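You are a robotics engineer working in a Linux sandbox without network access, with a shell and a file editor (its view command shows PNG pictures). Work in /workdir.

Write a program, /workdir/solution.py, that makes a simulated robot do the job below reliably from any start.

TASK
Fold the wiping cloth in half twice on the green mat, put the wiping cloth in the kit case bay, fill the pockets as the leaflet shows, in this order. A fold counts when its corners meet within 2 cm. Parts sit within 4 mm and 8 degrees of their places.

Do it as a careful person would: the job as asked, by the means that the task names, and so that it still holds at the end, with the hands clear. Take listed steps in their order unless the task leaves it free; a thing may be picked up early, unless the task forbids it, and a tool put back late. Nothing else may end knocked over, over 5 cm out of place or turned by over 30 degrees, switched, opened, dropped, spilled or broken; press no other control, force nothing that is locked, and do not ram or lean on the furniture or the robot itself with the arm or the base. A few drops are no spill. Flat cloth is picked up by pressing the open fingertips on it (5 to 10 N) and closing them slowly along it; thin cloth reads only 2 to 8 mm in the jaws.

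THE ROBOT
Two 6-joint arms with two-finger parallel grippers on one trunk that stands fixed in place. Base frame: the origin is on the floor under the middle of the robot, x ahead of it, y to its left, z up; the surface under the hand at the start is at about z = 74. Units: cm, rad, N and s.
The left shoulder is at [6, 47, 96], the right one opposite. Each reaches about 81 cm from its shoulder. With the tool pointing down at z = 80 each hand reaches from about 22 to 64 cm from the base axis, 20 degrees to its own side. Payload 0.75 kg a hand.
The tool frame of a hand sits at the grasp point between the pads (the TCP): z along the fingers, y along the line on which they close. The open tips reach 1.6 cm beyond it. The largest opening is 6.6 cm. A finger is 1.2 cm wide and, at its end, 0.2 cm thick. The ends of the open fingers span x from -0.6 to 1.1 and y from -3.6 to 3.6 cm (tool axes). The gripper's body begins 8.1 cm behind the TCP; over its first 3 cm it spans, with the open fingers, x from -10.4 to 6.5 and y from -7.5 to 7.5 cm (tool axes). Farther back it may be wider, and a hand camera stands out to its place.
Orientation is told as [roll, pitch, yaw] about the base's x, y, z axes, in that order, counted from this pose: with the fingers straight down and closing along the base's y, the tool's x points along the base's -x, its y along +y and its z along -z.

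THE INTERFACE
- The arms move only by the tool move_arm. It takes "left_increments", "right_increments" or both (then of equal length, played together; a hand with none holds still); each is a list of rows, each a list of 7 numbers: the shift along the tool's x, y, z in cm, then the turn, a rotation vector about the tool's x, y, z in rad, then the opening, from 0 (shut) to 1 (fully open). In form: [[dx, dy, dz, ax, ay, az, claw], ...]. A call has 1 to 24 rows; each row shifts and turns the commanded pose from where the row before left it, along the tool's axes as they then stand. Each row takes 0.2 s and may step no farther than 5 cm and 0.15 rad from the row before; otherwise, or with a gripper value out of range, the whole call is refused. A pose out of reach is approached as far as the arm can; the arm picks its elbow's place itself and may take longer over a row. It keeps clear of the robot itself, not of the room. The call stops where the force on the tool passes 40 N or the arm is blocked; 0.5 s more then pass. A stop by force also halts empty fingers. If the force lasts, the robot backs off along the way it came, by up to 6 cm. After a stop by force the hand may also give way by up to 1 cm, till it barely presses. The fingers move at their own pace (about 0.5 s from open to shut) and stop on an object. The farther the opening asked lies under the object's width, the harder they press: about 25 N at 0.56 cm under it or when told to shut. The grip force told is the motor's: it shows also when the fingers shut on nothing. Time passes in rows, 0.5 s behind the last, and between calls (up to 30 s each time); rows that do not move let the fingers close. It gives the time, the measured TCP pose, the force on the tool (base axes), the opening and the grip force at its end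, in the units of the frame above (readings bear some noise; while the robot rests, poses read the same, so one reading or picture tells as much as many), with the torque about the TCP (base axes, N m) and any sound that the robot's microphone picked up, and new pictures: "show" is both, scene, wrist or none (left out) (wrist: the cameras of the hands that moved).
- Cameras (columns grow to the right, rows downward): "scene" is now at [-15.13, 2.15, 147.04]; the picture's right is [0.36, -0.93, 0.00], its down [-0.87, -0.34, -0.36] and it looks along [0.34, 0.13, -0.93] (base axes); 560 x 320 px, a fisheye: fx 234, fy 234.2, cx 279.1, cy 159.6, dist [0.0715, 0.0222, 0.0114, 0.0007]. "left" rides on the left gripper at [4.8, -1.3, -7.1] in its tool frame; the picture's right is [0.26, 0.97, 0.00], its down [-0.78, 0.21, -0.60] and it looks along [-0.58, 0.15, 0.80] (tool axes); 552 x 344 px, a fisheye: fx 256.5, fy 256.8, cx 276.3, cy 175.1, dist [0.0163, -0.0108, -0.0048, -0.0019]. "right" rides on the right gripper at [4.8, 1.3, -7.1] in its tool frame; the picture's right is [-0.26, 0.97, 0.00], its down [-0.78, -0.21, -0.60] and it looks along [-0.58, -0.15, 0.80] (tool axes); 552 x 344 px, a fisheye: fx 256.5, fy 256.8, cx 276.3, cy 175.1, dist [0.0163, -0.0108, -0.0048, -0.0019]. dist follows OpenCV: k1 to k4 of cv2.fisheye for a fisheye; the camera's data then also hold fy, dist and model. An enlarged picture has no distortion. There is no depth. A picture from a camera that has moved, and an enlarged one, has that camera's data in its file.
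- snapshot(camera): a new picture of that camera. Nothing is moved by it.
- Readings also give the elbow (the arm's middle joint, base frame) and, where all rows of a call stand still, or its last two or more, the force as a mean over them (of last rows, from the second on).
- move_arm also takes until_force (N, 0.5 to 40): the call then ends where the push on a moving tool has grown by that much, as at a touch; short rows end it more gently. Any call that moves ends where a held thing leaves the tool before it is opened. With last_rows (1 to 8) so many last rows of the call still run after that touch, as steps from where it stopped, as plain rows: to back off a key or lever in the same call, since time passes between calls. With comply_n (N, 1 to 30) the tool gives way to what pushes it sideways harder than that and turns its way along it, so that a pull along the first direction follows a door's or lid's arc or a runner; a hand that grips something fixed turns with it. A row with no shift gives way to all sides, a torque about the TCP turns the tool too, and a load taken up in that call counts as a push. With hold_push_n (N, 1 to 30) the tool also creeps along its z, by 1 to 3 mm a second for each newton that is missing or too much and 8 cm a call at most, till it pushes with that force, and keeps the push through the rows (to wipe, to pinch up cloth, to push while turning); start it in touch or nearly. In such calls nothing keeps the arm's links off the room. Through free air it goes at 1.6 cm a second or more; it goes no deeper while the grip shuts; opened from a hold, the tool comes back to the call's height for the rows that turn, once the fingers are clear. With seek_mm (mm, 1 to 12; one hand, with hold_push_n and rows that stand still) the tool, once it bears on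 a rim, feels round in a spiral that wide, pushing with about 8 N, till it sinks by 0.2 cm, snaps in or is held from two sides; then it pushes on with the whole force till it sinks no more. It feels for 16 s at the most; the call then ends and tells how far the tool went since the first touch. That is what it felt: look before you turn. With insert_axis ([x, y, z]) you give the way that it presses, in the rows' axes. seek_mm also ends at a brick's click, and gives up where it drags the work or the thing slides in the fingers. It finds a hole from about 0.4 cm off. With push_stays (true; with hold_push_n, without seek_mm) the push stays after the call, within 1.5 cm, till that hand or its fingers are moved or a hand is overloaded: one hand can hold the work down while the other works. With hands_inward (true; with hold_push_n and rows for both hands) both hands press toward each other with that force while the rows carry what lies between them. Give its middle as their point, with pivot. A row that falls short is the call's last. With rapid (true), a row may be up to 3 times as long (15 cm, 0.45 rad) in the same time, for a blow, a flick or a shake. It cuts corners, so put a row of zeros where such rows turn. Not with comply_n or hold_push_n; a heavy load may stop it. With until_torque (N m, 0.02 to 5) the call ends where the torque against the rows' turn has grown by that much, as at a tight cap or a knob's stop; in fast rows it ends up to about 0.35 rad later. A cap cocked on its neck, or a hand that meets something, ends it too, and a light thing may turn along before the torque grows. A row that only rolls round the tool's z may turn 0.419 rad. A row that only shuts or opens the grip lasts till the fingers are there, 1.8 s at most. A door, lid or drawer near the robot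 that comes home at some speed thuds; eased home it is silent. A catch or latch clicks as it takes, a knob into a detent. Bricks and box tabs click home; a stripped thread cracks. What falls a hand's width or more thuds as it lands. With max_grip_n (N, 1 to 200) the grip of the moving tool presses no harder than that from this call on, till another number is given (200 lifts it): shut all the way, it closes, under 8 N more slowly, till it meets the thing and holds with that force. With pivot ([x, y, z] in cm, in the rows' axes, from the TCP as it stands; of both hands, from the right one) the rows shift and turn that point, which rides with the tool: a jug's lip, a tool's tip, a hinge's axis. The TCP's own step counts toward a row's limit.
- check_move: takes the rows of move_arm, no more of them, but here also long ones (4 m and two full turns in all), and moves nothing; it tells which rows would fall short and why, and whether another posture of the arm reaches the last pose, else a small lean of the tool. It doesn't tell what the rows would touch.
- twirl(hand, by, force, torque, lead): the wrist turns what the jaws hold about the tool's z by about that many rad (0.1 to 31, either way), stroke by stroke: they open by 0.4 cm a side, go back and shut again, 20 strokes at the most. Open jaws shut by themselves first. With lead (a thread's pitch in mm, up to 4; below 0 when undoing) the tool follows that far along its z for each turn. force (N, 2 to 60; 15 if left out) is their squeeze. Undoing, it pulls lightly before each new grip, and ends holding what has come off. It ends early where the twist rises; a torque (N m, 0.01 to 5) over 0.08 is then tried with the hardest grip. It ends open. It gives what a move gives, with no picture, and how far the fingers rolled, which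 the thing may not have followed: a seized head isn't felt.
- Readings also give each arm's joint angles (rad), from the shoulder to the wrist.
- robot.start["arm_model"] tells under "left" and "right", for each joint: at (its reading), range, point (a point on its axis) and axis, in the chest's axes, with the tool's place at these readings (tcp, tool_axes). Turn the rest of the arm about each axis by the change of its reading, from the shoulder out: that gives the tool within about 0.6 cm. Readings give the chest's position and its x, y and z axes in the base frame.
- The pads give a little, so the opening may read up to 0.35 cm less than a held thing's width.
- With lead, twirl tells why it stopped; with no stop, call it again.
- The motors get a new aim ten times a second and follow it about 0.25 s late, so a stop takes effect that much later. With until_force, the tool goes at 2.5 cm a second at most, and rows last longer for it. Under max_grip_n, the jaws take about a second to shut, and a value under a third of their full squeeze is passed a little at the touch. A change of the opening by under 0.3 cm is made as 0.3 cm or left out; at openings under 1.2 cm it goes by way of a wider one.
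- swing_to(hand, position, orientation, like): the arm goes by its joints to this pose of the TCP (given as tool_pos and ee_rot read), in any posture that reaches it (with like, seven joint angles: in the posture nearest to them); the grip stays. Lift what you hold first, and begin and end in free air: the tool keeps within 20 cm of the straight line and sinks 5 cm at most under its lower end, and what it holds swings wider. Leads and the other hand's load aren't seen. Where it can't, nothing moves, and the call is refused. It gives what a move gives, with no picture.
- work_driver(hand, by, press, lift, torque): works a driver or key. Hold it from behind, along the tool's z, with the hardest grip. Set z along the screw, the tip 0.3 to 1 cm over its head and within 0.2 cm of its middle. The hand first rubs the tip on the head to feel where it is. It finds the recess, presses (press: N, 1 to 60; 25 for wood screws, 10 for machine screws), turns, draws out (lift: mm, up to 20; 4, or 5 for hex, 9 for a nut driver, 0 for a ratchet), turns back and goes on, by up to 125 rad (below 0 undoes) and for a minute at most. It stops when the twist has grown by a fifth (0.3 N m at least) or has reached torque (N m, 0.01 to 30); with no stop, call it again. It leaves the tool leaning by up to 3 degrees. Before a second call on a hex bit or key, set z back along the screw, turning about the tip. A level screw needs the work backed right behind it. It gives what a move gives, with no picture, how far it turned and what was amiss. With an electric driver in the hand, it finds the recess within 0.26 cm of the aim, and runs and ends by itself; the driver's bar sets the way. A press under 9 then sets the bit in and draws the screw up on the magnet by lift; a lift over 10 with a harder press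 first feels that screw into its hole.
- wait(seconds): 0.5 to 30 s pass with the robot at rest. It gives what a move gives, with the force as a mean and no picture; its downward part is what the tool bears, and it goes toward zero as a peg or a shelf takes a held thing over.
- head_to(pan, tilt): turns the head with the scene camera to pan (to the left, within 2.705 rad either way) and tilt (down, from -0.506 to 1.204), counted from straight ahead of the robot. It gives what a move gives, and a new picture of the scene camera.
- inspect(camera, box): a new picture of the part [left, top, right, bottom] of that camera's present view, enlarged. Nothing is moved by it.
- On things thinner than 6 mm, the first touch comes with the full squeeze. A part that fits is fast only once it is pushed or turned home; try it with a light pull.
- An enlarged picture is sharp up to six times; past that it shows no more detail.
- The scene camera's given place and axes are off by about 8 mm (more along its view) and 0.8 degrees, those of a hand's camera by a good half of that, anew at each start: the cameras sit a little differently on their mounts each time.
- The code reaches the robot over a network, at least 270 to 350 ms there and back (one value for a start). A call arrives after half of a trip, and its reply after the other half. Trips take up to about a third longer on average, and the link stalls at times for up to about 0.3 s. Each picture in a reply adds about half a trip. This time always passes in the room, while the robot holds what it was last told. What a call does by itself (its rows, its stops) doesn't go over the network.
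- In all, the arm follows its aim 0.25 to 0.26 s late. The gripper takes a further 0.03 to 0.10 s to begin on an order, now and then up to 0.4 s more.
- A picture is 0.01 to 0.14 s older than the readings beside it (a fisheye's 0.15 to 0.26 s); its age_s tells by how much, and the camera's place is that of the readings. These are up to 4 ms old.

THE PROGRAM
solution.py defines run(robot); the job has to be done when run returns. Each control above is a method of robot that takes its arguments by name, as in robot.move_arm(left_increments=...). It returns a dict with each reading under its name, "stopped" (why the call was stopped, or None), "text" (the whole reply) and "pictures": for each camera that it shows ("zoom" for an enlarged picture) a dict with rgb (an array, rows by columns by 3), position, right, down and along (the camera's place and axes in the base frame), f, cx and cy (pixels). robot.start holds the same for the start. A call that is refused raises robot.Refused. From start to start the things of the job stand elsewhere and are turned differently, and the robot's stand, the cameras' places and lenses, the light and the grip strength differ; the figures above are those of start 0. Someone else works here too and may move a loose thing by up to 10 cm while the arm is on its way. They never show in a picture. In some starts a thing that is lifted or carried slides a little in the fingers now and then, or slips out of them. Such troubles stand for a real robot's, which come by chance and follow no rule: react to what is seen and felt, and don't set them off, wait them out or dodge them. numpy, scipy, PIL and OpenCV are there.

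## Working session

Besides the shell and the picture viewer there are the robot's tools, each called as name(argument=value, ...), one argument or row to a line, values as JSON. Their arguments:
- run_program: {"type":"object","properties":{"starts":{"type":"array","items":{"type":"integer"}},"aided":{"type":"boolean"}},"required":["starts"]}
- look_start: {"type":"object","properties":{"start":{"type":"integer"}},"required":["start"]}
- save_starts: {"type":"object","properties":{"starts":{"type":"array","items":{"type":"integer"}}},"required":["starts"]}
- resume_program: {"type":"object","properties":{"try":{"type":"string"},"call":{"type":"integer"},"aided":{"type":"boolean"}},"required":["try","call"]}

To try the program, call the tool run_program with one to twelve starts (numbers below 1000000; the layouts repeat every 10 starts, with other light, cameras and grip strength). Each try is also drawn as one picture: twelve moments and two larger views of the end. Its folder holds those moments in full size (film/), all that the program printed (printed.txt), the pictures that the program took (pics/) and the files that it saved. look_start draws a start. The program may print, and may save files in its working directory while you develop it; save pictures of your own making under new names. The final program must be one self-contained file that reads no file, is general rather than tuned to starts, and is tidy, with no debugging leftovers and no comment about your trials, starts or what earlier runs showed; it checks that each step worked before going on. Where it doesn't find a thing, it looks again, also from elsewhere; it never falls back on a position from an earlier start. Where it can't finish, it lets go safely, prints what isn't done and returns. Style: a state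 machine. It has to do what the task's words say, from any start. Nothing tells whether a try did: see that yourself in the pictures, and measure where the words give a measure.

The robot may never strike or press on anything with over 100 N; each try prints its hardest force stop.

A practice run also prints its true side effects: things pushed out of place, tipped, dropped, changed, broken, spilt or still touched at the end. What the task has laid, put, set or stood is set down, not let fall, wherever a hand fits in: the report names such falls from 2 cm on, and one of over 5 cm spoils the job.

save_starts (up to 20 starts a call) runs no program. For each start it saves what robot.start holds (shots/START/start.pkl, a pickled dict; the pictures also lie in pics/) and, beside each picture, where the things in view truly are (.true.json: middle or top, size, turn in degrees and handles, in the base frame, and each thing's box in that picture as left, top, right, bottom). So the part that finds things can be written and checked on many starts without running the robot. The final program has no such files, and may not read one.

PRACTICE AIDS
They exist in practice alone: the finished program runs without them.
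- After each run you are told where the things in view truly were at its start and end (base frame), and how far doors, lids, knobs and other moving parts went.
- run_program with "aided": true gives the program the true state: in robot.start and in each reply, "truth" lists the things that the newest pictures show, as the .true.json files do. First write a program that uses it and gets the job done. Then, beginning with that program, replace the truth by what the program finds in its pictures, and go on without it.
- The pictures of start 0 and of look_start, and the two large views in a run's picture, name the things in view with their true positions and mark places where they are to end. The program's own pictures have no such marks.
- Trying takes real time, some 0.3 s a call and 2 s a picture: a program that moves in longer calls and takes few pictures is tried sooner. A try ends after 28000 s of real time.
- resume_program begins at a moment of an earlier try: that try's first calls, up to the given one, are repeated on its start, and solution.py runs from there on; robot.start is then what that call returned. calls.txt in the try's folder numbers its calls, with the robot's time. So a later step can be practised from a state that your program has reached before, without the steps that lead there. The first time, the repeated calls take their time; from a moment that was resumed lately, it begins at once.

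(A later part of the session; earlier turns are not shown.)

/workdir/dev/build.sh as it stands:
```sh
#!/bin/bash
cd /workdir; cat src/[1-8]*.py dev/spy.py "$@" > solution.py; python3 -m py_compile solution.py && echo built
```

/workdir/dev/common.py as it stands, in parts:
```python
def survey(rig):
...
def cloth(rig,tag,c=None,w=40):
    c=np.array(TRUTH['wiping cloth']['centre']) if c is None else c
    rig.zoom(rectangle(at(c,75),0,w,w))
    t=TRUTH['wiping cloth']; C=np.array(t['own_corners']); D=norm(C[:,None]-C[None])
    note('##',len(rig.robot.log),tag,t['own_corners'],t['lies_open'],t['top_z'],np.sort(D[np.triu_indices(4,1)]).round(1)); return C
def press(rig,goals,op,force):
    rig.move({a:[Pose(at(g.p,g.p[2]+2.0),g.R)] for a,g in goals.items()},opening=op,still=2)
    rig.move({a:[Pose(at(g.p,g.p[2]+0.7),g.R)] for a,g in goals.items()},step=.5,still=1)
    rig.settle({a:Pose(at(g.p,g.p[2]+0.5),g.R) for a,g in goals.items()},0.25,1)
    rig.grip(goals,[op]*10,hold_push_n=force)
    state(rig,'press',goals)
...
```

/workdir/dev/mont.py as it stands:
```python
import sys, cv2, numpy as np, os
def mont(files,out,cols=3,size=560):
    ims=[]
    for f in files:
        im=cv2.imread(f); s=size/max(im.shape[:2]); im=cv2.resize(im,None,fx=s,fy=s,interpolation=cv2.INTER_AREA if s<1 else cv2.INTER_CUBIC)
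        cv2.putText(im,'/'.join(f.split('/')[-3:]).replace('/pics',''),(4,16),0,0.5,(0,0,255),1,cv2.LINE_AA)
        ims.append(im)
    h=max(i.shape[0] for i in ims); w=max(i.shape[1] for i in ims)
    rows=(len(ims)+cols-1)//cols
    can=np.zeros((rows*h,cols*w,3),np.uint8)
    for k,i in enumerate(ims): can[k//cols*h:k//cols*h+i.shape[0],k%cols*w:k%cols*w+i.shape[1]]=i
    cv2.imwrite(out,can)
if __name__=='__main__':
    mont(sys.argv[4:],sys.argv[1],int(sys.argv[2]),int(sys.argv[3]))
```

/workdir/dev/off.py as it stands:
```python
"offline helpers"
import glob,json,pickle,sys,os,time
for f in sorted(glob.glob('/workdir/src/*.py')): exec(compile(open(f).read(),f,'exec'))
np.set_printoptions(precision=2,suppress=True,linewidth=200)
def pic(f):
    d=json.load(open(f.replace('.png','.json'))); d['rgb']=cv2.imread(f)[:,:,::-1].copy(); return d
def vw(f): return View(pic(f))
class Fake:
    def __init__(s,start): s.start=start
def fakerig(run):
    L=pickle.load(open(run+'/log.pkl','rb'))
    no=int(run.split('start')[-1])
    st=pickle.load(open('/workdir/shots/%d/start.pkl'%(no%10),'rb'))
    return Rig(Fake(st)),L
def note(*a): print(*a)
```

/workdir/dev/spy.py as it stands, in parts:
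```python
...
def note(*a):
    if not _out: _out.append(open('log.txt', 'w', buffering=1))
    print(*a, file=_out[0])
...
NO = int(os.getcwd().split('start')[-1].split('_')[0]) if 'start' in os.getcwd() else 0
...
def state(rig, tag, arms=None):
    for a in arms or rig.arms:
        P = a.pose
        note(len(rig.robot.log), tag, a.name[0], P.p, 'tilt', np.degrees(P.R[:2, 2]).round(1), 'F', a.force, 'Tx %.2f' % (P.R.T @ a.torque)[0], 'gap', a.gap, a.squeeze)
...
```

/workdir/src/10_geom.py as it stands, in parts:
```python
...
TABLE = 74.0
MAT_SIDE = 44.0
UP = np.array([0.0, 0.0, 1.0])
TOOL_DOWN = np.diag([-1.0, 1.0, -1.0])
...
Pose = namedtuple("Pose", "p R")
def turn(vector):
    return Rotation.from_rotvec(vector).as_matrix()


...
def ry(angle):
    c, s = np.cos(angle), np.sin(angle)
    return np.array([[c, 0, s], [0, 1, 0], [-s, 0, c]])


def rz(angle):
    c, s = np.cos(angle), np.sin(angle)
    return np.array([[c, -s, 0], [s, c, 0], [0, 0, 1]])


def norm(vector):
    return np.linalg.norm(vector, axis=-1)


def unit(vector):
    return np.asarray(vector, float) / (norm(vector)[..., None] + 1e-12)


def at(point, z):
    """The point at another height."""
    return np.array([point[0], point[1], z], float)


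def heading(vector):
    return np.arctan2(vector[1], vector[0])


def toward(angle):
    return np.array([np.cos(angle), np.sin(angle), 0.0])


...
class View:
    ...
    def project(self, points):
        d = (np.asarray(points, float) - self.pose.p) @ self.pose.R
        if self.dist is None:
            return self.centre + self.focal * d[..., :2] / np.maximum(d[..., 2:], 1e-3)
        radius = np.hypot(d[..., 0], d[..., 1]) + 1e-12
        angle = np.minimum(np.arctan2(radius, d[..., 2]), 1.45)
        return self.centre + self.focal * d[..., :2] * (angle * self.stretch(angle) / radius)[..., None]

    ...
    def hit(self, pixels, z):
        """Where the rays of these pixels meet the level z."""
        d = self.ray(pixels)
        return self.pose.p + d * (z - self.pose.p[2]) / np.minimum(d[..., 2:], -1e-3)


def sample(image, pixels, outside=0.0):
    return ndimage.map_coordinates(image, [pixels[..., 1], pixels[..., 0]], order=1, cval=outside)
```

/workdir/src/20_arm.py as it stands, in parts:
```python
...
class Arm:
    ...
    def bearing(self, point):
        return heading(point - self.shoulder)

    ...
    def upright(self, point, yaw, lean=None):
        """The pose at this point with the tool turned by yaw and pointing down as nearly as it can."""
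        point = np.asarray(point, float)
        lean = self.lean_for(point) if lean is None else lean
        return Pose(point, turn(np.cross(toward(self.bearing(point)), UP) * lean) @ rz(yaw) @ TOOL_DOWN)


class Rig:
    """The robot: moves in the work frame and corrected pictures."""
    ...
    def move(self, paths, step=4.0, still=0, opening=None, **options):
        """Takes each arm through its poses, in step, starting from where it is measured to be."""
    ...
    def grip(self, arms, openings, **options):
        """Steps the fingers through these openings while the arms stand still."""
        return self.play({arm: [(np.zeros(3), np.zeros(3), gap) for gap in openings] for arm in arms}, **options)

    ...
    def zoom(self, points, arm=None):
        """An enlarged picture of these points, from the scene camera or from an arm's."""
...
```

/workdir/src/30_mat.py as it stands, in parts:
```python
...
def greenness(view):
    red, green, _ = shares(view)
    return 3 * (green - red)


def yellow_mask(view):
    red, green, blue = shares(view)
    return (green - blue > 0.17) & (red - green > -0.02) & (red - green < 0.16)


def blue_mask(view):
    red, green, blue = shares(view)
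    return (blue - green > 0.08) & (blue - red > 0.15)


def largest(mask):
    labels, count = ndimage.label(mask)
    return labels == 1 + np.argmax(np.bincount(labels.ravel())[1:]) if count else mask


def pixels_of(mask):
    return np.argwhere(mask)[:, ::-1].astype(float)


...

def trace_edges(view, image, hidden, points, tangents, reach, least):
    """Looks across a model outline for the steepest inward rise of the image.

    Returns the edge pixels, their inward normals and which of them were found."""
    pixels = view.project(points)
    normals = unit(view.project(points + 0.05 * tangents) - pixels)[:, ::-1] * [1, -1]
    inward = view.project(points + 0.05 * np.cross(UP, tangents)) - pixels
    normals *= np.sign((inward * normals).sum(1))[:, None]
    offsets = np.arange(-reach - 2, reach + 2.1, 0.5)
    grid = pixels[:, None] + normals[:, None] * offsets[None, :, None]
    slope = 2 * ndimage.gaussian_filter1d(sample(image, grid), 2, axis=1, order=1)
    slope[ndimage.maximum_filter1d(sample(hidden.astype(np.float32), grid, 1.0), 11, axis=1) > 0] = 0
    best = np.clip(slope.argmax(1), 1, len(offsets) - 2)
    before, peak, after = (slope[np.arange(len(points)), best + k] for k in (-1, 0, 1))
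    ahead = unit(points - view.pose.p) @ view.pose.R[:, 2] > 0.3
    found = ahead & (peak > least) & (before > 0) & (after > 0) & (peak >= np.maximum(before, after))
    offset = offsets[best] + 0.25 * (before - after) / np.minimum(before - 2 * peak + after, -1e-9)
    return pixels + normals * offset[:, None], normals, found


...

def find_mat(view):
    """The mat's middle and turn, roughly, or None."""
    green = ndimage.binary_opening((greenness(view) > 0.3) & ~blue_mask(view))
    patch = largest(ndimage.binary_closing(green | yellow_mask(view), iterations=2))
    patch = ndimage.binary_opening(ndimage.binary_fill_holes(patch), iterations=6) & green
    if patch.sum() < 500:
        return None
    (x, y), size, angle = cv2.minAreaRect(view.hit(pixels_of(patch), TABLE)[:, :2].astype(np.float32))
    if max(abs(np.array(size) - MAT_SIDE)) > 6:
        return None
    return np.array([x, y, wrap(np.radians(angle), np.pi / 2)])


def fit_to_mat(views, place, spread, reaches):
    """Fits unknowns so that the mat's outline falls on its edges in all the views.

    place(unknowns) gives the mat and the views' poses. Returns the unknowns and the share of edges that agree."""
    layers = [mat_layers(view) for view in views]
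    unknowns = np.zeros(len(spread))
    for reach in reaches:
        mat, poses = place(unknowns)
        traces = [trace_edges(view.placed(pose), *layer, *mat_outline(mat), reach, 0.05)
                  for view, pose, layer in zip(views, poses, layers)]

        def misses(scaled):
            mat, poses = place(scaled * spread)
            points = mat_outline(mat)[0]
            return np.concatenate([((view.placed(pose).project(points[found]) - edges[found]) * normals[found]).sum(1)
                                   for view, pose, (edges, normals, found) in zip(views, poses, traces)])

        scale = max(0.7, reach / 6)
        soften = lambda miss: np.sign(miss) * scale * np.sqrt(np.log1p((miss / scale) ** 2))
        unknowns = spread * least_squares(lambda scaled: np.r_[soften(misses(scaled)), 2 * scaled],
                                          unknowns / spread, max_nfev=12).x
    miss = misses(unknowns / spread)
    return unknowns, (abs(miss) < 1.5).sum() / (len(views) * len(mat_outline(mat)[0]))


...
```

View /workdir/view/m.png

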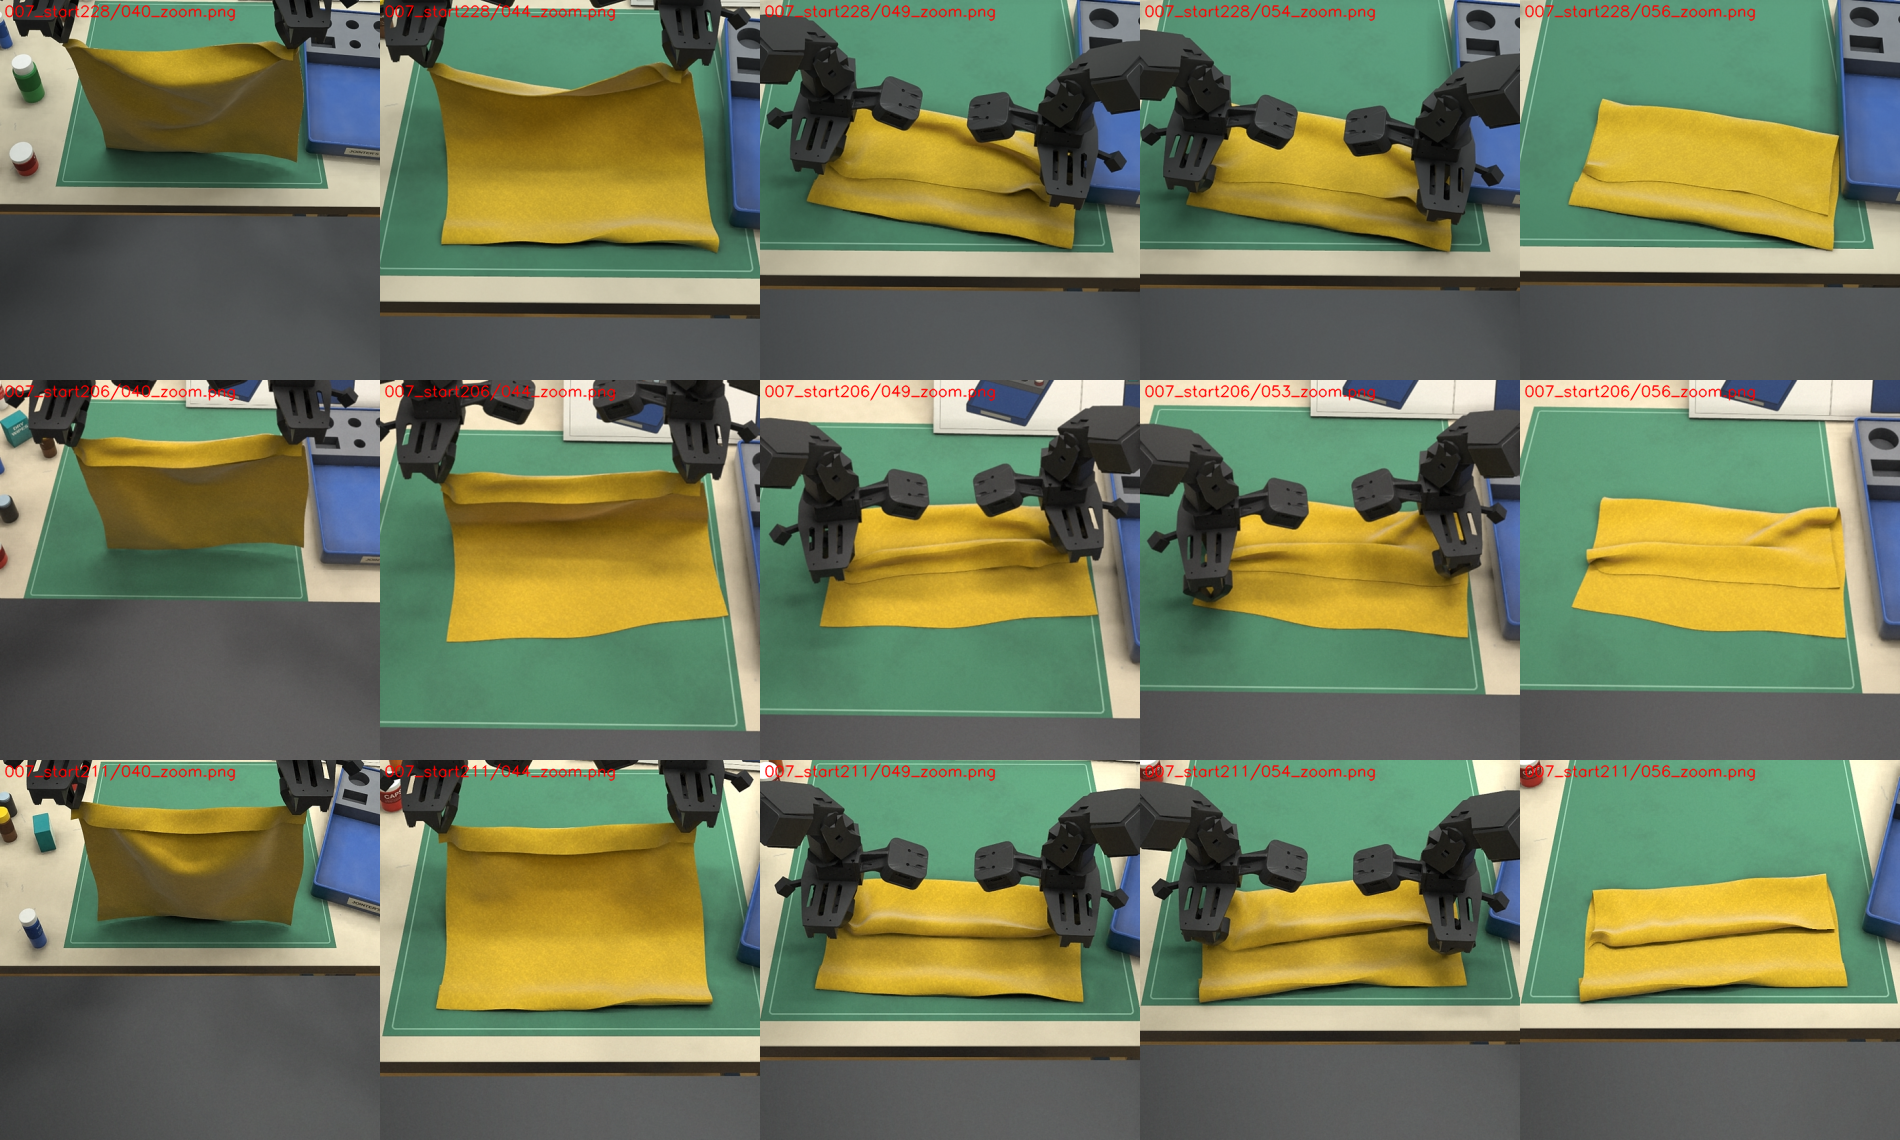

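```bash
cd /workdir; python3 dev/mont.py view/m.png 2 500 runs/007_start100/pics/*zoom.png runs/007_start100/pics/002_scene.png 2>/dev/null || ls runs/007_start100/pics
python3 - <<'E'
exec(open('/workdir/dev/off.py').read())
v=vw(glob.glob('/workdir/runs/007_start100/pics/*zoom.png')[0])
green = ndimage.binary_opening((greenness(v) > 0.3) & ~blue_mask(v))
patch = largest(ndimage.binary_closing(green | yellow_mask(v), iterations=2))
patch = ndimage.binary_opening(ndimage.binary_fill_holes(patch), iterations=6) & green
print(patch.sum(),cv2.minAreaRect(v.hit(pixels_of(patch), TABLE)[:, :2].astype(np.float32)))
im=v.rgb.copy(); im[patch]=[255,0,255]
cv2.imwrite('/workdir/view/m.png',np.hstack([v.rgb,im])[:,:,::-1])
E
```

```text
35675 ((54.01964569091797, 12.257533073425293), (54.5902099609375, 48.34077072143555), 1.01699697971344)[ WARN:0@0.756] global loadsave.cpp:1063 imwrite_ Unsupported depth image for selected encoder is fallbacked to CV_8U.
```

View /workdir/view/m.png

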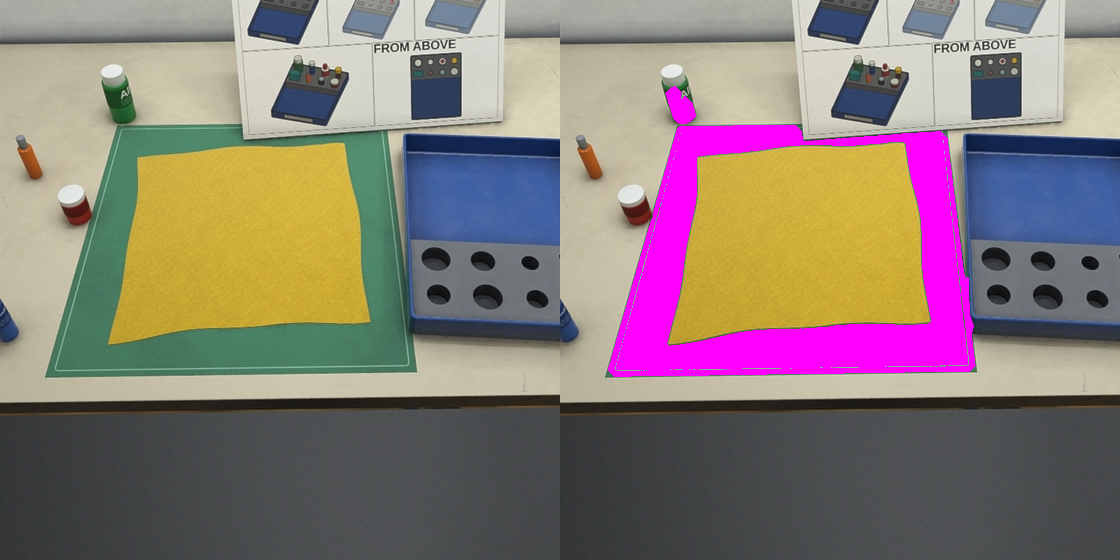

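```bash
cd /workdir; python3 - <<'E'
s=open('src/30_mat.py').read()
a=s.index('def find_mat'); b=s.index('def fit_to_mat')
s=s[:a]+'''def find_mat(view):
    """The mat's middle and turn, roughly, or None."""
    green = ((greenness(view) > 0.3) & ~blue_mask(view)).astype(np.float32)
    covered = np.maximum(green, yellow_mask(view))
    best, mat = 0.8, None
    for yaw in np.radians(np.arange(-44, 45, 2)):
        points = level_grid(np.array([46.0, 0.0, TABLE]), yaw, 90, 100, 0.5)
        score = cv2.blur(sample(covered, view.project(points)), (int(2 * MAT_SIDE),) * 2)
        if score.max() > best:
            best, mat = score.max(), np.r_[points.reshape(-1, 3)[score.argmax(), :2], yaw]
    return mat


'''+s[b:]
s=s.replace('''def trace_edges''','''def level_grid(centre, yaw, length, width, step):
    """A level grid of points round the centre."""
    along, across = np.meshgrid(np.arange(-length / 2, length / 2, step), np.arange(-width / 2, width / 2, step),
                                indexing="ij")
    return centre + along[..., None] * toward(yaw) + across[..., None] * toward(yaw + np.pi / 2)


def trace_edges''')
open('src/30_mat.py','w').write(s)
s=open('dev/common.py').read()
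a=s.index('def press')
s=s[:a]+'''def flat(a,p,yaw,bias=0.):
    "tool pose with a level closing line; leans about that line only, as far as the reach needs"
    p=np.asarray(p,float); side=np.sign(toward(yaw)@(p-a.shoulder))
    for lean in np.arange(0,.8,.02):
        R=rz(yaw)@ry(-lean*side)@TOOL_DOWN
        if norm(p-R[:,2]*a.HAND-a.shoulder)<58.8: break
    return Pose(p,turn(np.cross(UP,toward(a.bearing(p)))*bias)@R)
def press(rig,goals,op,force):
    rig.move({a:[Pose(at(g.p,g.p[2]+2.2),g.R)] for a,g in goals.items()},opening=op,still=2)
    rig.move({a:[Pose(at(g.p,g.p[2]+1.2),g.R)] for a,g in goals.items()},step=.5,still=1)
    rig.move({a:[Pose(at(g.p,g.p[2]+0.4),g.R)] for a,g in goals.items()},step=.4,still=1)
    rig.grip(goals,[op]*10,hold_push_n=force)
    state(rig,'press',goals); note('   off',[(a.pose.p-g.p).round(2) for a,g in goals.items()])
def pinch(rig,goals,op=6.6,force=7,step=.45):
    press(rig,goals,op,force)
    n=int((op-1.3)/step)
    if not rig.grip(goals,list(np.linspace(op,1.3,n+1)[1:])+[0,0,0],hold_push_n=force): rig.grip(goals,[0]*4,hold_push_n=force)
    state(rig,'shut',goals)
def rise(rig,arms,dz,**k): rig.move({a:[Pose(a.pose.p+UP*dz,a.pose.R)] for a in arms},**k)
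'''
open('dev/common.py','w').write(s)
E
cat > dev/e5.py <<'E'
def carry(rig,G,yaws,d,end,H,yaw_to=0.,floor=74.2):
    "G: arm->pinch point; lift, hang and lay travelling along d so that the middle ends at end"
    m=np.mean(list(G.values()),0); off={a:(G[a]-m)*[1,1,0]*.995 for a in G}
    def pose(p,h,t=1): return {a:flat(a,at(p+rz(yaw_to*t)@off[a],floor+1.6+h),yaws[a]+yaw_to*t) for a in G}
    def path(*ps): return {a:[p[a] for p in ps] for a in G}
    rig.move(path(pose(m,5,0)),step=1.5,still=1); state(rig,'LIFT',G)
    if min(a.gap for a in G)<.1: return False
    rig.move(path(pose(m,H+4,0)),step=2)
    rig.move(path(pose(m,H+4,0),pose(end-d*(H+7),H+3.5)),step=2,still=3)
    cloth(rig,'hang',end-d*(H/2),50)
    rig.move(path(pose(end-d*(H+4),H+.8),pose(end-d*(H-2),H-2.5),pose(end-d*2,2.5),pose(end,1.0)),step=1.2,still=1); state(rig,'laid',G)
    cloth(rig,'laid')
    rig.grip(G,[1.5,1.5])
    rig.move(path(pose(end+d*3,1.2),pose(end+d*4,9)),step=1.5)
    return True
def main(robot):
    rig=Rig(robot); mat=survey(rig); L,R=rig.arms; v=NO//10%10
    home=lambda:rig.move({a:[a.upright([32,36*a.side,98],-1.57*a.side)] for a in rig.arms})
    home()
    C=cloth(rig,'start'); C[:,2]=75.8
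    near={a:C[np.argmax(a.side*C[:,1]-C[:,0])] for a in rig.arms}; far={a:C[np.argmax(a.side*C[:,1]+C[:,0])] for a in rig.arms}
    M={a:(near[a]+far[a])/2 for a in rig.arms}; u=unit(M[L]-M[R]); d=np.cross(u,UP); yaw={a:heading(d)-1.571*a.side for a in rig.arms}
    op,force,bias=[(2.7,7,.008),(3.3,7,.008),(4.2,7,.008),(2.7,10,0),(3.3,10,0),(4.2,10,.008)][v%6]
    note('VAR',op,force,bias)
    G={a:M[a]-u*a.side*2.5 for a in rig.arms}; P={a:flat(a,G[a],yaw[a],bias) for a in G}
    rig.move({a:[Pose(at(g.p,84),g.R)] for a,g in P.items()},opening=op)
    pinch(rig,P,op,force)
    if not carry(rig,G,yaw,toward(0),np.array([50,1.,0]),16.2-op/2,-heading(d)): return
    home()
    C=cloth(rig,'fold1'); C[:,2]=76
    l=C[np.argsort(C[:,1])]; r_,l_=l[:2].mean(0),l[2:].mean(0); u=unit(l_-r_); d=np.cross(u,UP)
    op2=[3.3,4.5,6.6][NO%3]; note('VAR2',op2)
    G={R:(r_+l_)/2+d*8}; yaw={R:heading(d)}; P={R:flat(R,G[R],yaw[R],bias)}
    rig.move({a:[Pose(at(g.p,84),g.R)] for a,g in P.items()},opening=op2)
    pinch(rig,P,op2,force)
    if not carry(rig,G,yaw,toward(-1.571),np.array([40,-12.,0]),16.2-op2/2,-heading(d),74.4): return
    home()
    C=cloth(rig,'fold2')
E
dev/build.sh dev/common.py dev/e5.py
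```

```text
built
```

run_program(
  starts=[300,311,322,333,344,355,306,317,328],
  aided=true,
)

```text
start 300: the program ran to its end; ended at 56 s after 30 calls; force stops 0; side effects: none; picture: runs/008_start300/film.png
truly, at the start (base frame, cm): wiping cloth middle [48.6, 9.9, 74.1], its own corners [[30.6, 25.3, 74.1], [33.3, -6.9, 74.1], [65.5, -4.9, 74.1], [62.9, 27.3, 74.1]], 100% lying open; green mat top [48.5, 10.0, 74.0], turned -90.0 degrees; kit case bay top [52.5, -25.8, 74.4], turned 86.0 degrees; kit case middle [46.6, -25.3, 76.0], turned 86.0 degrees; air duster can middle [72.6, 31.2, 78.8], turned -16.0 degrees; swab tube middle [32.3, 37.9, 78.2], turned -21.0 degrees; solvent bottle middle [58.7, 54.7, 78.2], turned -72.0 degrees; grease stick middle [49.1, 57.6, 77.7], turned 135.0 degrees; wipes box middle [37.7, 56.0, 76.9], turned -66.0 degrees; ferrule cleaner middle [59.5, 42.1, 78.0], turned 2.0 degrees; eye loupe middle [31.7, 58.3, 76.5], turned 137.0 degrees; dust cap pot middle [51.2, 33.6, 76.5], turned 147.0 degrees
truly, at the end (base frame, cm): wiping cloth middle [48.3, 9.6, 74.1], its own corners [[30.8, 25.3, 74.1], [32.9, -7.0, 74.1], [64.9, -5.6, 74.1], [62.8, 26.7, 74.1]], 100% lying open; green mat top [48.5, 10.0, 74.0], turned -90.0 degrees; kit case bay top [52.5, -25.8, 74.4], turned 86.0 degrees; kit case middle [46.6, -25.3, 76.0], turned 86.0 degrees; air duster can middle [72.6, 31.2, 78.8], turned -16.0 degrees; swab tube middle [32.3, 37.9, 78.2], turned -21.0 degrees; solvent bottle middle [58.7, 54.7, 78.2], turned -72.0 degrees; grease stick middle [49.1, 57.6, 77.7], turned 135.0 degrees; wipes box middle [37.7, 56.0, 76.9], turned -66.0 degrees; ferrule cleaner middle [59.5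, 42.1, 78.0], turned 2.0 degrees; eye loupe middle [31.7, 58.3, 76.5], turned 137.0 degrees; dust cap pot middle [51.2, 33.6, 76.5], turned 147.0 degrees; leaflet middle [77.6, -9.1, 87.3], turned -85.0 degrees

start 311: the program ran to its end; ended at 121 s after 57 calls; force stops 0; side effects: none; picture: runs/008_start311/film.png
truly, at the start (base frame, cm): wiping cloth middle [48.6, -0.1, 74.1], its own corners [[30.6, 15.3, 74.1], [33.2, -16.9, 74.1], [65.5, -14.9, 74.1], [62.9, 17.3, 74.1]], 100% lying open; green mat top [48.5, 0.0, 74.0], turned -90.0 degrees; kit case bay top [41.4, -34.6, 74.4], turned -110.0 degrees; kit case middle [46.9, -36.6, 76.0], turned -110.0 degrees; air duster can middle [58.2, 45.7, 78.8], turned 67.0 degrees; swab tube middle [27.6, 26.1, 78.2], turned 11.0 degrees; solvent bottle middle [38.5, 38.1, 78.2], turned -166.0 degrees; grease stick middle [49.1, 36.4, 77.7], turned -159.0 degrees; wipes box middle [48.0, 29.0, 76.9], turned 17.0 degrees; ferrule cleaner middle [68.4, 27.1, 78.0], turned -70.0 degrees; eye loupe middle [55.3, 38.1, 76.5], turned -148.0 degrees; dust cap pot middle [63.0, 27.1, 76.5], turned -57.0 degrees
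truly, at the end (base frame, cm): wiping cloth middle [39.3, -9.5, 75.1], its own corners [[31.7, -1.8, 74.1], [35.9, -3.1, 74.1], [35.0, 0.1, 74.1], [33.9, 0.8, 74.1]], 26% lying open; green mat top [48.5, 0.0, 74.0], turned -90.0 degrees; kit case bay top [41.4, -34.6, 74.4], turned -110.0 degrees; kit case middle [46.9, -36.6, 76.0], turned -110.0 degrees; air duster can middle [58.2, 45.7, 78.8], turned 67.0 degrees; swab tube middle [27.6, 26.1, 78.2], turned 11.0 degrees; solvent bottle middle [38.5, 38.1, 78.2], turned -166.0 degrees; grease stick middle [49.1, 36.4, 77.7], turned -159.0 degrees; wipes box middle [48.0, 29.0, 76.9], turned 17.0 degrees; ferrule cleaner middle [68.4, 27.1, 78.0], turned -70.0 degrees; eye loupe middle [55.3, 38.1, 76.5], turned -148.0 degrees; dust cap pot middle [63.0, 27.1, 76.5], turned -57.0 degrees; black coax plug middle [42.7, -56.6, 74.7], turned 86.0 degrees; black coax jumper middle [34.1, -59.0, 74.3]; yellow coax plug middle [50.3, -56.6, 74.7], turned -93.0 degrees; black coax plug middle [42.7, -61.4, 74.7], turned 85.0 degrees

start 322: the program ran to its end; ended at 118 s after 57 calls; force stops 0; side effects: none; picture: runs/008_start322/film.png
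truly, at the start (base frame, cm): wiping cloth middle [46.5, 2.5, 74.1], its own corners [[28.0, 17.2, 74.1], [31.8, -14.9, 74.1], [63.9, -11.7, 74.1], [60.1, 20.4, 74.1]], 100% lying open; green mat top [48.5, 0.0, 74.0], turned -90.0 degrees; kit case bay top [45.9, -32.8, 74.4], turned -87.0 degrees; kit case middle [51.8, -32.4, 76.0], turned -87.0 degrees; air duster can middle [33.8, 42.9, 78.8], turned 108.0 degrees; swab tube middle [44.9, 26.8, 78.2], turned 20.0 degrees; solvent bottle middle [50.8, 31.5, 78.2], turned 27.0 degrees; grease stick middle [67.7, 42.3, 77.7], turned 81.0 degrees; wipes box middle [47.7, 41.3, 76.9], turned -134.0 degrees; ferrule cleaner middle [68.7, 27.5, 78.0], turned 110.0 degrees; eye loupe middle [54.2, 44.1, 76.5], turned -32.0 degrees; dust cap pot middle [31.2, 31.9, 76.5], turned -146.0 degrees
truly, at the end (base frame, cm): wiping cloth middle [37.9, -6.5, 75.1], its own corners [[29.7, -0.1, 74.1], [41.0, -9.6, 74.1], [34.4, 1.3, 74.1], [32.6, 1.6, 74.6]], 23% lying open; green mat top [48.5, 0.0, 74.0], turned -90.0 degrees; kit case bay top [45.9, -32.8, 74.4], turned -87.0 degrees; kit case middle [51.8, -32.4, 76.0], turned -87.0 degrees; air duster can middle [33.8, 42.9, 78.8], turned 108.0 degrees; swab tube middle [44.9, 26.8, 78.2], turned 20.0 degrees; solvent bottle middle [50.8, 31.5, 78.2], turned 27.0 degrees; grease stick middle [67.7, 42.3, 77.7], turned 81.0 degrees; wipes box middle [47.7, 41.3, 76.9], turned -134.0 degrees; ferrule cleaner middle [68.7, 27.5, 78.0], turned 110.0 degrees; eye loupe middle [54.2, 44.1, 76.5], turned -32.0 degrees; dust cap pot middle [31.2, 31.9, 76.5], turned -146.0 degrees; black coax plug middle [42.7, -56.6, 74.7], turned 86.0 degrees; black coax jumper middle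 [34.1, -59.0, 74.3]; yellow coax plug middle [50.3, -56.6, 74.7], turned -93.0 degrees; black coax plug middle [42.7, -61.4, 74.7], turned 85.0 degrees

start 333: the program ran to its end; ended at 50 s after 30 calls; force stops 0; side effects: kit cloth is still touched; picture: runs/008_start333/film.png
truly, at the start (base frame, cm): wiping cloth middle [39.8, 6.1, 74.1], its own corners [[24.2, 23.9, 74.1], [22.4, -8.4, 74.1], [54.5, -10.9, 74.1], [56.5, 21.3, 74.1]], 100% lying open; green mat top [43.5, 5.0, 74.0], turned -90.0 degrees; kit case bay top [40.2, -36.2, 74.4], turned -89.0 degrees; kit case middle [46.1, -36.1, 76.0], turned -89.0 degrees; air duster can middle [51.9, 37.9, 78.8], turned -20.0 degrees; swab tube middle [30.0, 34.2, 78.2], turned 108.0 degrees; solvent bottle middle [65.4, 30.3, 78.2], turned 106.0 degrees; grease stick middle [59.5, 32.2, 77.7], turned -94.0 degrees; wipes box middle [35.8, 50.6, 76.9], turned -118.0 degrees; ferrule cleaner middle [23.8, 36.2, 78.0], turned 35.0 degrees; eye loupe middle [42.4, 40.3, 76.5], turned 45.0 degrees; dust cap pot middle [68.0, 43.4, 76.5], turned 7.0 degrees
truly, at the end (base frame, cm): wiping cloth middle [39.6, 8.3, 74.3], its own corners [[26.4, 26.0, 74.1], [22.9, -6.2, 74.1], [54.8, -7.5, 74.1], [52.6, 24.7, 74.1]], 95% lying open; green mat top [43.5, 5.0, 74.0], turned -90.0 degrees; kit case bay top [40.2, -36.2, 74.4], turned -89.0 degrees; kit case middle [46.1, -36.1, 76.0], turned -89.0 degrees; air duster can middle [51.9, 37.9, 78.8], turned -20.0 degrees; swab tube middle [30.0, 34.2, 78.2], turned 108.0 degrees; solvent bottle middle [65.4, 30.3, 78.2], turned 106.0 degrees; grease stick middle [59.5, 32.2, 77.7], turned -94.0 degrees; wipes box middle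 [35.8, 50.6, 76.9], turned -118.0 degrees; ferrule cleaner middle [23.8, 36.2, 78.0], turned 35.0 degrees; eye loupe middle [42.4, 40.3, 76.5], turned 45.0 degrees; dust cap pot middle [68.0, 43.4, 76.5], turned 7.0 degrees; leaflet middle [75.2, -14.8, 87.3], turned -94.0 degrees

start 344: the program ran to its end; ended at 122 s after 57 calls; force stops 0; side effects: none; picture: runs/008_start344/film.png
truly, at the start (base frame, cm): wiping cloth middle [47.5, 5.6, 74.1], its own corners [[28.6, 19.7, 74.1], [33.4, -12.2, 74.1], [65.4, -8.0, 74.4], [60.6, 23.9, 74.1]], 100% lying open; green mat top [43.5, 5.0, 74.0], turned -90.0 degrees; kit case bay top [45.4, -33.8, 74.4], turned 98.0 degrees; kit case middle [39.5, -34.6, 76.0], turned 98.0 degrees; air duster can middle [30.9, 41.7, 78.8], turned 116.0 degrees; swab tube middle [68.8, 23.4, 78.2], turned -51.0 degrees; solvent bottle middle [59.4, 37.6, 78.2], turned 132.0 degrees; grease stick middle [23.5, 36.2, 77.7], turned 58.0 degrees; wipes box middle [29.0, 33.7, 76.9], turned -107.0 degrees; ferrule cleaner middle [35.6, 28.7, 78.0], turned -95.0 degrees; eye loupe middle [44.8, 30.7, 76.5], turned 34.0 degrees; dust cap pot middle [52.9, 41.4, 76.5], turned 78.0 degrees
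truly, at the end (base frame, cm): wiping cloth middle [40.1, -4.4, 75.4], its own corners [[39.0, 2.3, 76.3], [36.8, -1.1, 74.6], [51.0, -5.7, 74.5], [39.1, 8.5, 74.2]], 25% lying open; green mat top [43.5, 5.0, 74.0], turned -90.0 degrees; kit case bay top [45.4, -33.8, 74.4], turned 98.0 degrees; kit case middle [39.5, -34.6, 76.0], turned 98.0 degrees; air duster can middle [30.9, 41.7, 78.8], turned 116.0 degrees; swab tube middle [68.8, 23.4, 78.2], turned -51.0 degrees; solvent bottle middle [59.4, 37.6, 78.2], turned 132.0 degrees; grease stick middle [23.5, 36.2, 77.7], turned 58.0 degrees; wipes box middle [29.0, 33.7, 76.9], turned -107.0 degrees; ferrule cleaner middle [35.6, 28.7, 78.0], turned -95.0 degrees; eye loupe middle [44.8, 30.7, 76.5], turned 34.0 degrees; dust cap pot middle [52.9, 41.4, 76.5], turned 78.0 degrees; black coax plug middle [37.7, -51.6, 74.7], turned 86.0 degrees; black coax jumper middle [29.1, -54.0, 74.3]; yellow coax plug middle [45.3, -51.6, 74.7], turned -93.0 degrees; black coax plug middle [37.7, -56.4, 74.7], turned 85.0 degrees

start 355: the program ran to its end; ended at 117 s after 57 calls; force stops 0; side effects: none; picture: runs/008_start355/film.png
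truly, at the start (base frame, cm): wiping cloth middle [51.0, 3.8, 74.1], its own corners [[34.1, 20.3, 74.1], [34.7, -12.0, 74.1], [67.0, -12.1, 74.1], [66.5, 20.2, 74.1]], 100% lying open; green mat top [48.5, 0.0, 74.0], turned -90.0 degrees; kit case bay top [45.5, -30.7, 74.4], turned -175.0 degrees; kit case middle [46.0, -36.6, 76.0], turned -175.0 degrees; air duster can middle [63.5, 35.5, 78.8], turned 47.0 degrees; swab tube middle [46.2, 27.2, 78.2], turned -122.0 degrees; solvent bottle middle [68.9, 28.1, 78.2], turned 156.0 degrees; grease stick middle [70.5, 36.6, 77.7], turned -84.0 degrees; wipes box middle [50.7, 36.4, 76.9], turned 174.0 degrees; ferrule cleaner middle [32.8, 40.3, 78.0], turned -67.0 degrees; eye loupe middle [73.7, 21.3, 76.5], turned -116.0 degrees; dust cap pot middle [35.2, 29.7, 76.5], turned 148.0 degrees
truly, at the end (base frame, cm): wiping cloth middle [36.9, -8.2, 74.8], its own corners [[26.9, -2.5, 74.2], [31.3, -3.8, 74.1], [28.9, -0.3, 74.1], [26.6, -4.1, 74.1]], 29% lying open; green mat top [48.5, 0.0, 74.0], turned -90.0 degrees; kit case bay top [45.5, -30.7, 74.4], turned -175.0 degrees; kit case middle [46.0, -36.6, 76.0], turned -175.0 degrees; air duster can middle [63.5, 35.5, 78.8], turned 47.0 degrees; swab tube middle [46.2, 27.2, 78.2], turned -122.0 degrees; solvent bottle middle [68.9, 28.1, 78.2], turned 156.0 degrees; grease stick middle [70.5, 36.6, 77.7], turned -84.0 degrees; wipes box middle [50.7, 36.4, 76.9], turned 174.0 degrees; ferrule cleaner middle [32.8, 40.3, 78.0], turned -67.0 degrees; eye loupe middle [73.7, 21.3, 76.5], turned -116.0 degrees; dust cap pot middle [35.2, 29.7, 76.5], turned 148.0 degrees; black coax plug middle [42.7, -56.6, 74.7], turned 86.0 degrees; black coax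 jumper middle [34.1, -59.0, 74.3]; yellow coax plug middle [50.3, -56.6, 74.7], turned -93.0 degrees; yellow coax plug middle [50.3, -61.4, 74.7], turned -91.0 degrees

start 306: the program ran to its end; ended at 53 s after 31 calls; force stops 0; side effects: none; picture: runs/008_start306/film.png
truly, at the start (base frame, cm): wiping cloth middle [43.2, 8.7, 74.1], its own corners [[24.7, 23.4, 74.1], [28.5, -8.7, 74.1], [60.6, -5.5, 74.1], [56.8, 26.6, 74.1]], 100% lying open; green mat top [43.5, 5.0, 74.0], turned -90.0 degrees; kit case bay top [38.0, -32.7, 74.4], turned -91.0 degrees; kit case middle [43.9, -32.9, 76.0], turned -91.0 degrees; air duster can middle [29.5, 54.3, 78.8], turned -9.0 degrees; swab tube middle [46.2, 38.1, 78.2], turned -157.0 degrees; solvent bottle middle [63.3, 42.7, 78.2], turned -18.0 degrees; grease stick middle [50.5, 29.3, 77.7], turned -138.0 degrees; wipes box middle [54.2, 36.0, 76.9], turned -44.0 degrees; ferrule cleaner middle [27.6, 42.9, 78.0], turned -79.0 degrees; eye loupe middle [36.3, 33.0, 76.5], turned 168.0 degrees; dust cap pot middle [27.9, 32.9, 76.5], turned 120.0 degrees; leaflet middle [72.6, -17.7, 87.3], turned -90.0 degrees
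truly, at the end (base frame, cm): wiping cloth middle [43.3, 8.6, 74.1], its own corners [[25.2, 23.4, 74.1], [28.8, -8.8, 74.1], [60.7, -5.5, 74.1], [56.5, 26.6, 74.1]], 100% lying open; green mat top [43.5, 5.0, 74.0], turned -90.0 degrees; kit case bay top [38.0, -32.7, 74.4], turned -91.0 degrees; kit case middle [43.9, -32.9, 76.0], turned -91.0 degrees; air duster can middle [29.5, 54.3, 78.8], turned -9.0 degrees; swab tube middle [46.2, 38.1, 78.2], turned -157.0 degrees; grease stick middle [50.5, 29.3, 77.7], turned -138.0 degrees; wipes box middle [54.2, 36.0, 76.9], turned -44.0 degrees; ferrule cleaner middle [27.6, 42.9, 78.0], turned -79.0 degrees; eye loupe middle [36.3, 33.0, 76.5], turned 168.0 degrees; dust cap pot middle [27.9, 32.9, 76.5], turned 120.0 degrees; leaflet middle [72.6, -17.7, 87.3], turned -90.0 degrees

start 317: the program ran to its end; ended at 123 s after 57 calls; force stops 0; side effects: none; picture: runs/008_start317/film.png
truly, at the start (base frame, cm): wiping cloth middle [43.6, 4.9, 74.1], its own corners [[25.6, 20.3, 74.1], [28.3, -11.9, 74.1], [60.5, -9.9, 74.1], [57.9, 22.3, 74.1]], 100% lying open; green mat top [43.5, 5.0, 74.0], turned -90.0 degrees; kit case bay top [32.6, -28.9, 74.4], turned -83.0 degrees; kit case middle [38.4, -28.1, 76.0], turned -83.0 degrees; air duster can middle [67.7, 31.7, 78.8], turned 178.0 degrees; swab tube middle [55.0, 39.2, 78.2], turned 94.0 degrees; solvent bottle middle [62.0, 41.6, 78.2], turned -97.0 degrees; grease stick middle [45.6, 43.5, 77.7], turned -135.0 degrees; wipes box middle [23.9, 32.2, 76.9], turned 119.0 degrees; ferrule cleaner middle [22.7, 38.9, 78.0], turned 66.0 degrees; eye loupe middle [36.2, 40.8, 76.5], turned 111.0 degrees; dust cap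 pot middle [40.4, 29.4, 76.5], turned 153.0 degrees; leaflet middle [71.1, -24.4, 87.3], turned -90.0 degrees
truly, at the end (base frame, cm): wiping cloth middle [38.9, -9.9, 74.9], its own corners [[33.0, 0.8, 74.1], [34.9, -2.1, 74.1], [36.6, 0.1, 74.1], [35.1, 0.3, 74.2]], 24% lying open; green mat top [43.5, 5.0, 74.0], turned -90.0 degrees; kit case bay top [32.9, -31.1, 74.4], turned -83.0 degrees; kit case middle [38.8, -30.4, 76.0], turned -83.0 degrees; air duster can middle [67.7, 31.7, 78.8], turned 178.0 degrees; swab tube middle [55.0, 39.2, 78.2], turned 94.0 degrees; solvent bottle middle [62.0, 41.6, 78.2], turned -97.0 degrees; grease stick middle [45.6, 43.5, 77.7], turned -135.0 degrees; wipes box middle [23.9, 32.2, 76.9], turned 119.0 degrees; ferrule cleaner middle [22.7, 38.9, 78.0], turned 66.0 degrees; eye loupe middle [36.2, 40.8, 76.5], turned 111.0 degrees; dust cap pot middle [40.4, 29.4, 76.5], turned 153.0 degrees; black coax plug middle [37.7, -51.6, 74.7], turned 86.0 degrees; black coax jumper middle [29.1, -54.0, 74.3]; yellow coax plug middle [45.3, -51.6, 74.7], turned -93.0 degrees; black coax plug middle [37.7, -56.4, 74.7], turned 85.0 degrees

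start 328: the program ran to its end; ended at 123 s after 57 calls; force stops 0; side effects: none; picture: runs/008_start328/film.png
truly, at the start (base frame, cm): wiping cloth middle [48.6, -0.1, 74.1], its own corners [[30.6, 15.4, 74.1], [33.3, -16.9, 74.1], [65.5, -14.9, 74.1], [62.9, 17.3, 74.1]], 100% lying open; green mat top [48.5, 0.0, 74.0], turned -90.0 degrees; kit case bay top [41.8, -32.9, 74.4], turned -96.0 degrees; kit case middle [47.6, -33.5, 76.0], turned -96.0 degrees; air duster can middle [44.8, 29.6, 78.8], turned 157.0 degrees; swab tube middle [57.2, 37.9, 78.2], turned 38.0 degrees; solvent bottle middle [71.9, 23.9, 78.2], turned -29.0 degrees; grease stick middle [65.0, 27.1, 77.7], turned -102.0 degrees; wipes box middle [45.1, 46.9, 76.9], turned 16.0 degrees; ferrule cleaner middle [29.2, 33.0, 78.0], turned -178.0 degrees; eye loupe middle [36.5, 38.9, 76.5], turned -155.0 degrees; dust cap pot middle [29.9, 27.2, 76.5], turned 41.0 degrees
truly, at the end (base frame, cm): wiping cloth middle [37.9, -6.6, 75.0], its own corners [[32.4, 2.4, 74.3], [31.7, 0.4, 74.2], [32.5, 1.4, 74.1], [34.3, 2.5, 74.8]], 25% lying open; green mat top [48.5, 0.0, 74.0], turned -90.0 degrees; kit case bay top [41.8, -32.9, 74.4], turned -96.0 degrees; kit case middle [47.6, -33.5, 76.0], turned -96.0 degrees; air duster can middle [44.8, 29.6, 78.8], turned 157.0 degrees; swab tube middle [57.2, 37.9, 78.2], turned 38.0 degrees; solvent bottle middle [71.9, 23.9, 78.2], turned -29.0 degrees; grease stick middle [65.0, 27.1, 77.7], turned -102.0 degrees; wipes box middle [45.1, 46.9, 76.9], turned 16.0 degrees; ferrule cleaner middle [29.2, 33.0, 78.0], turned -178.0 degrees; eye loupe middle [36.5, 38.9, 76.5], turned -155.0 degrees; dust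 cap pot middle [29.9, 27.2, 76.5], turned 41.0 degrees; black coax plug middle [42.7, -56.6, 74.7], turned 86.0 degrees; black coax jumper middle [34.1, -59.0, 74.3]; yellow coax plug middle [50.3, -56.6, 74.7], turned -93.0 degrees; black coax plug middle [42.7, -61.4, 74.7], turned 85.0 degrees
```

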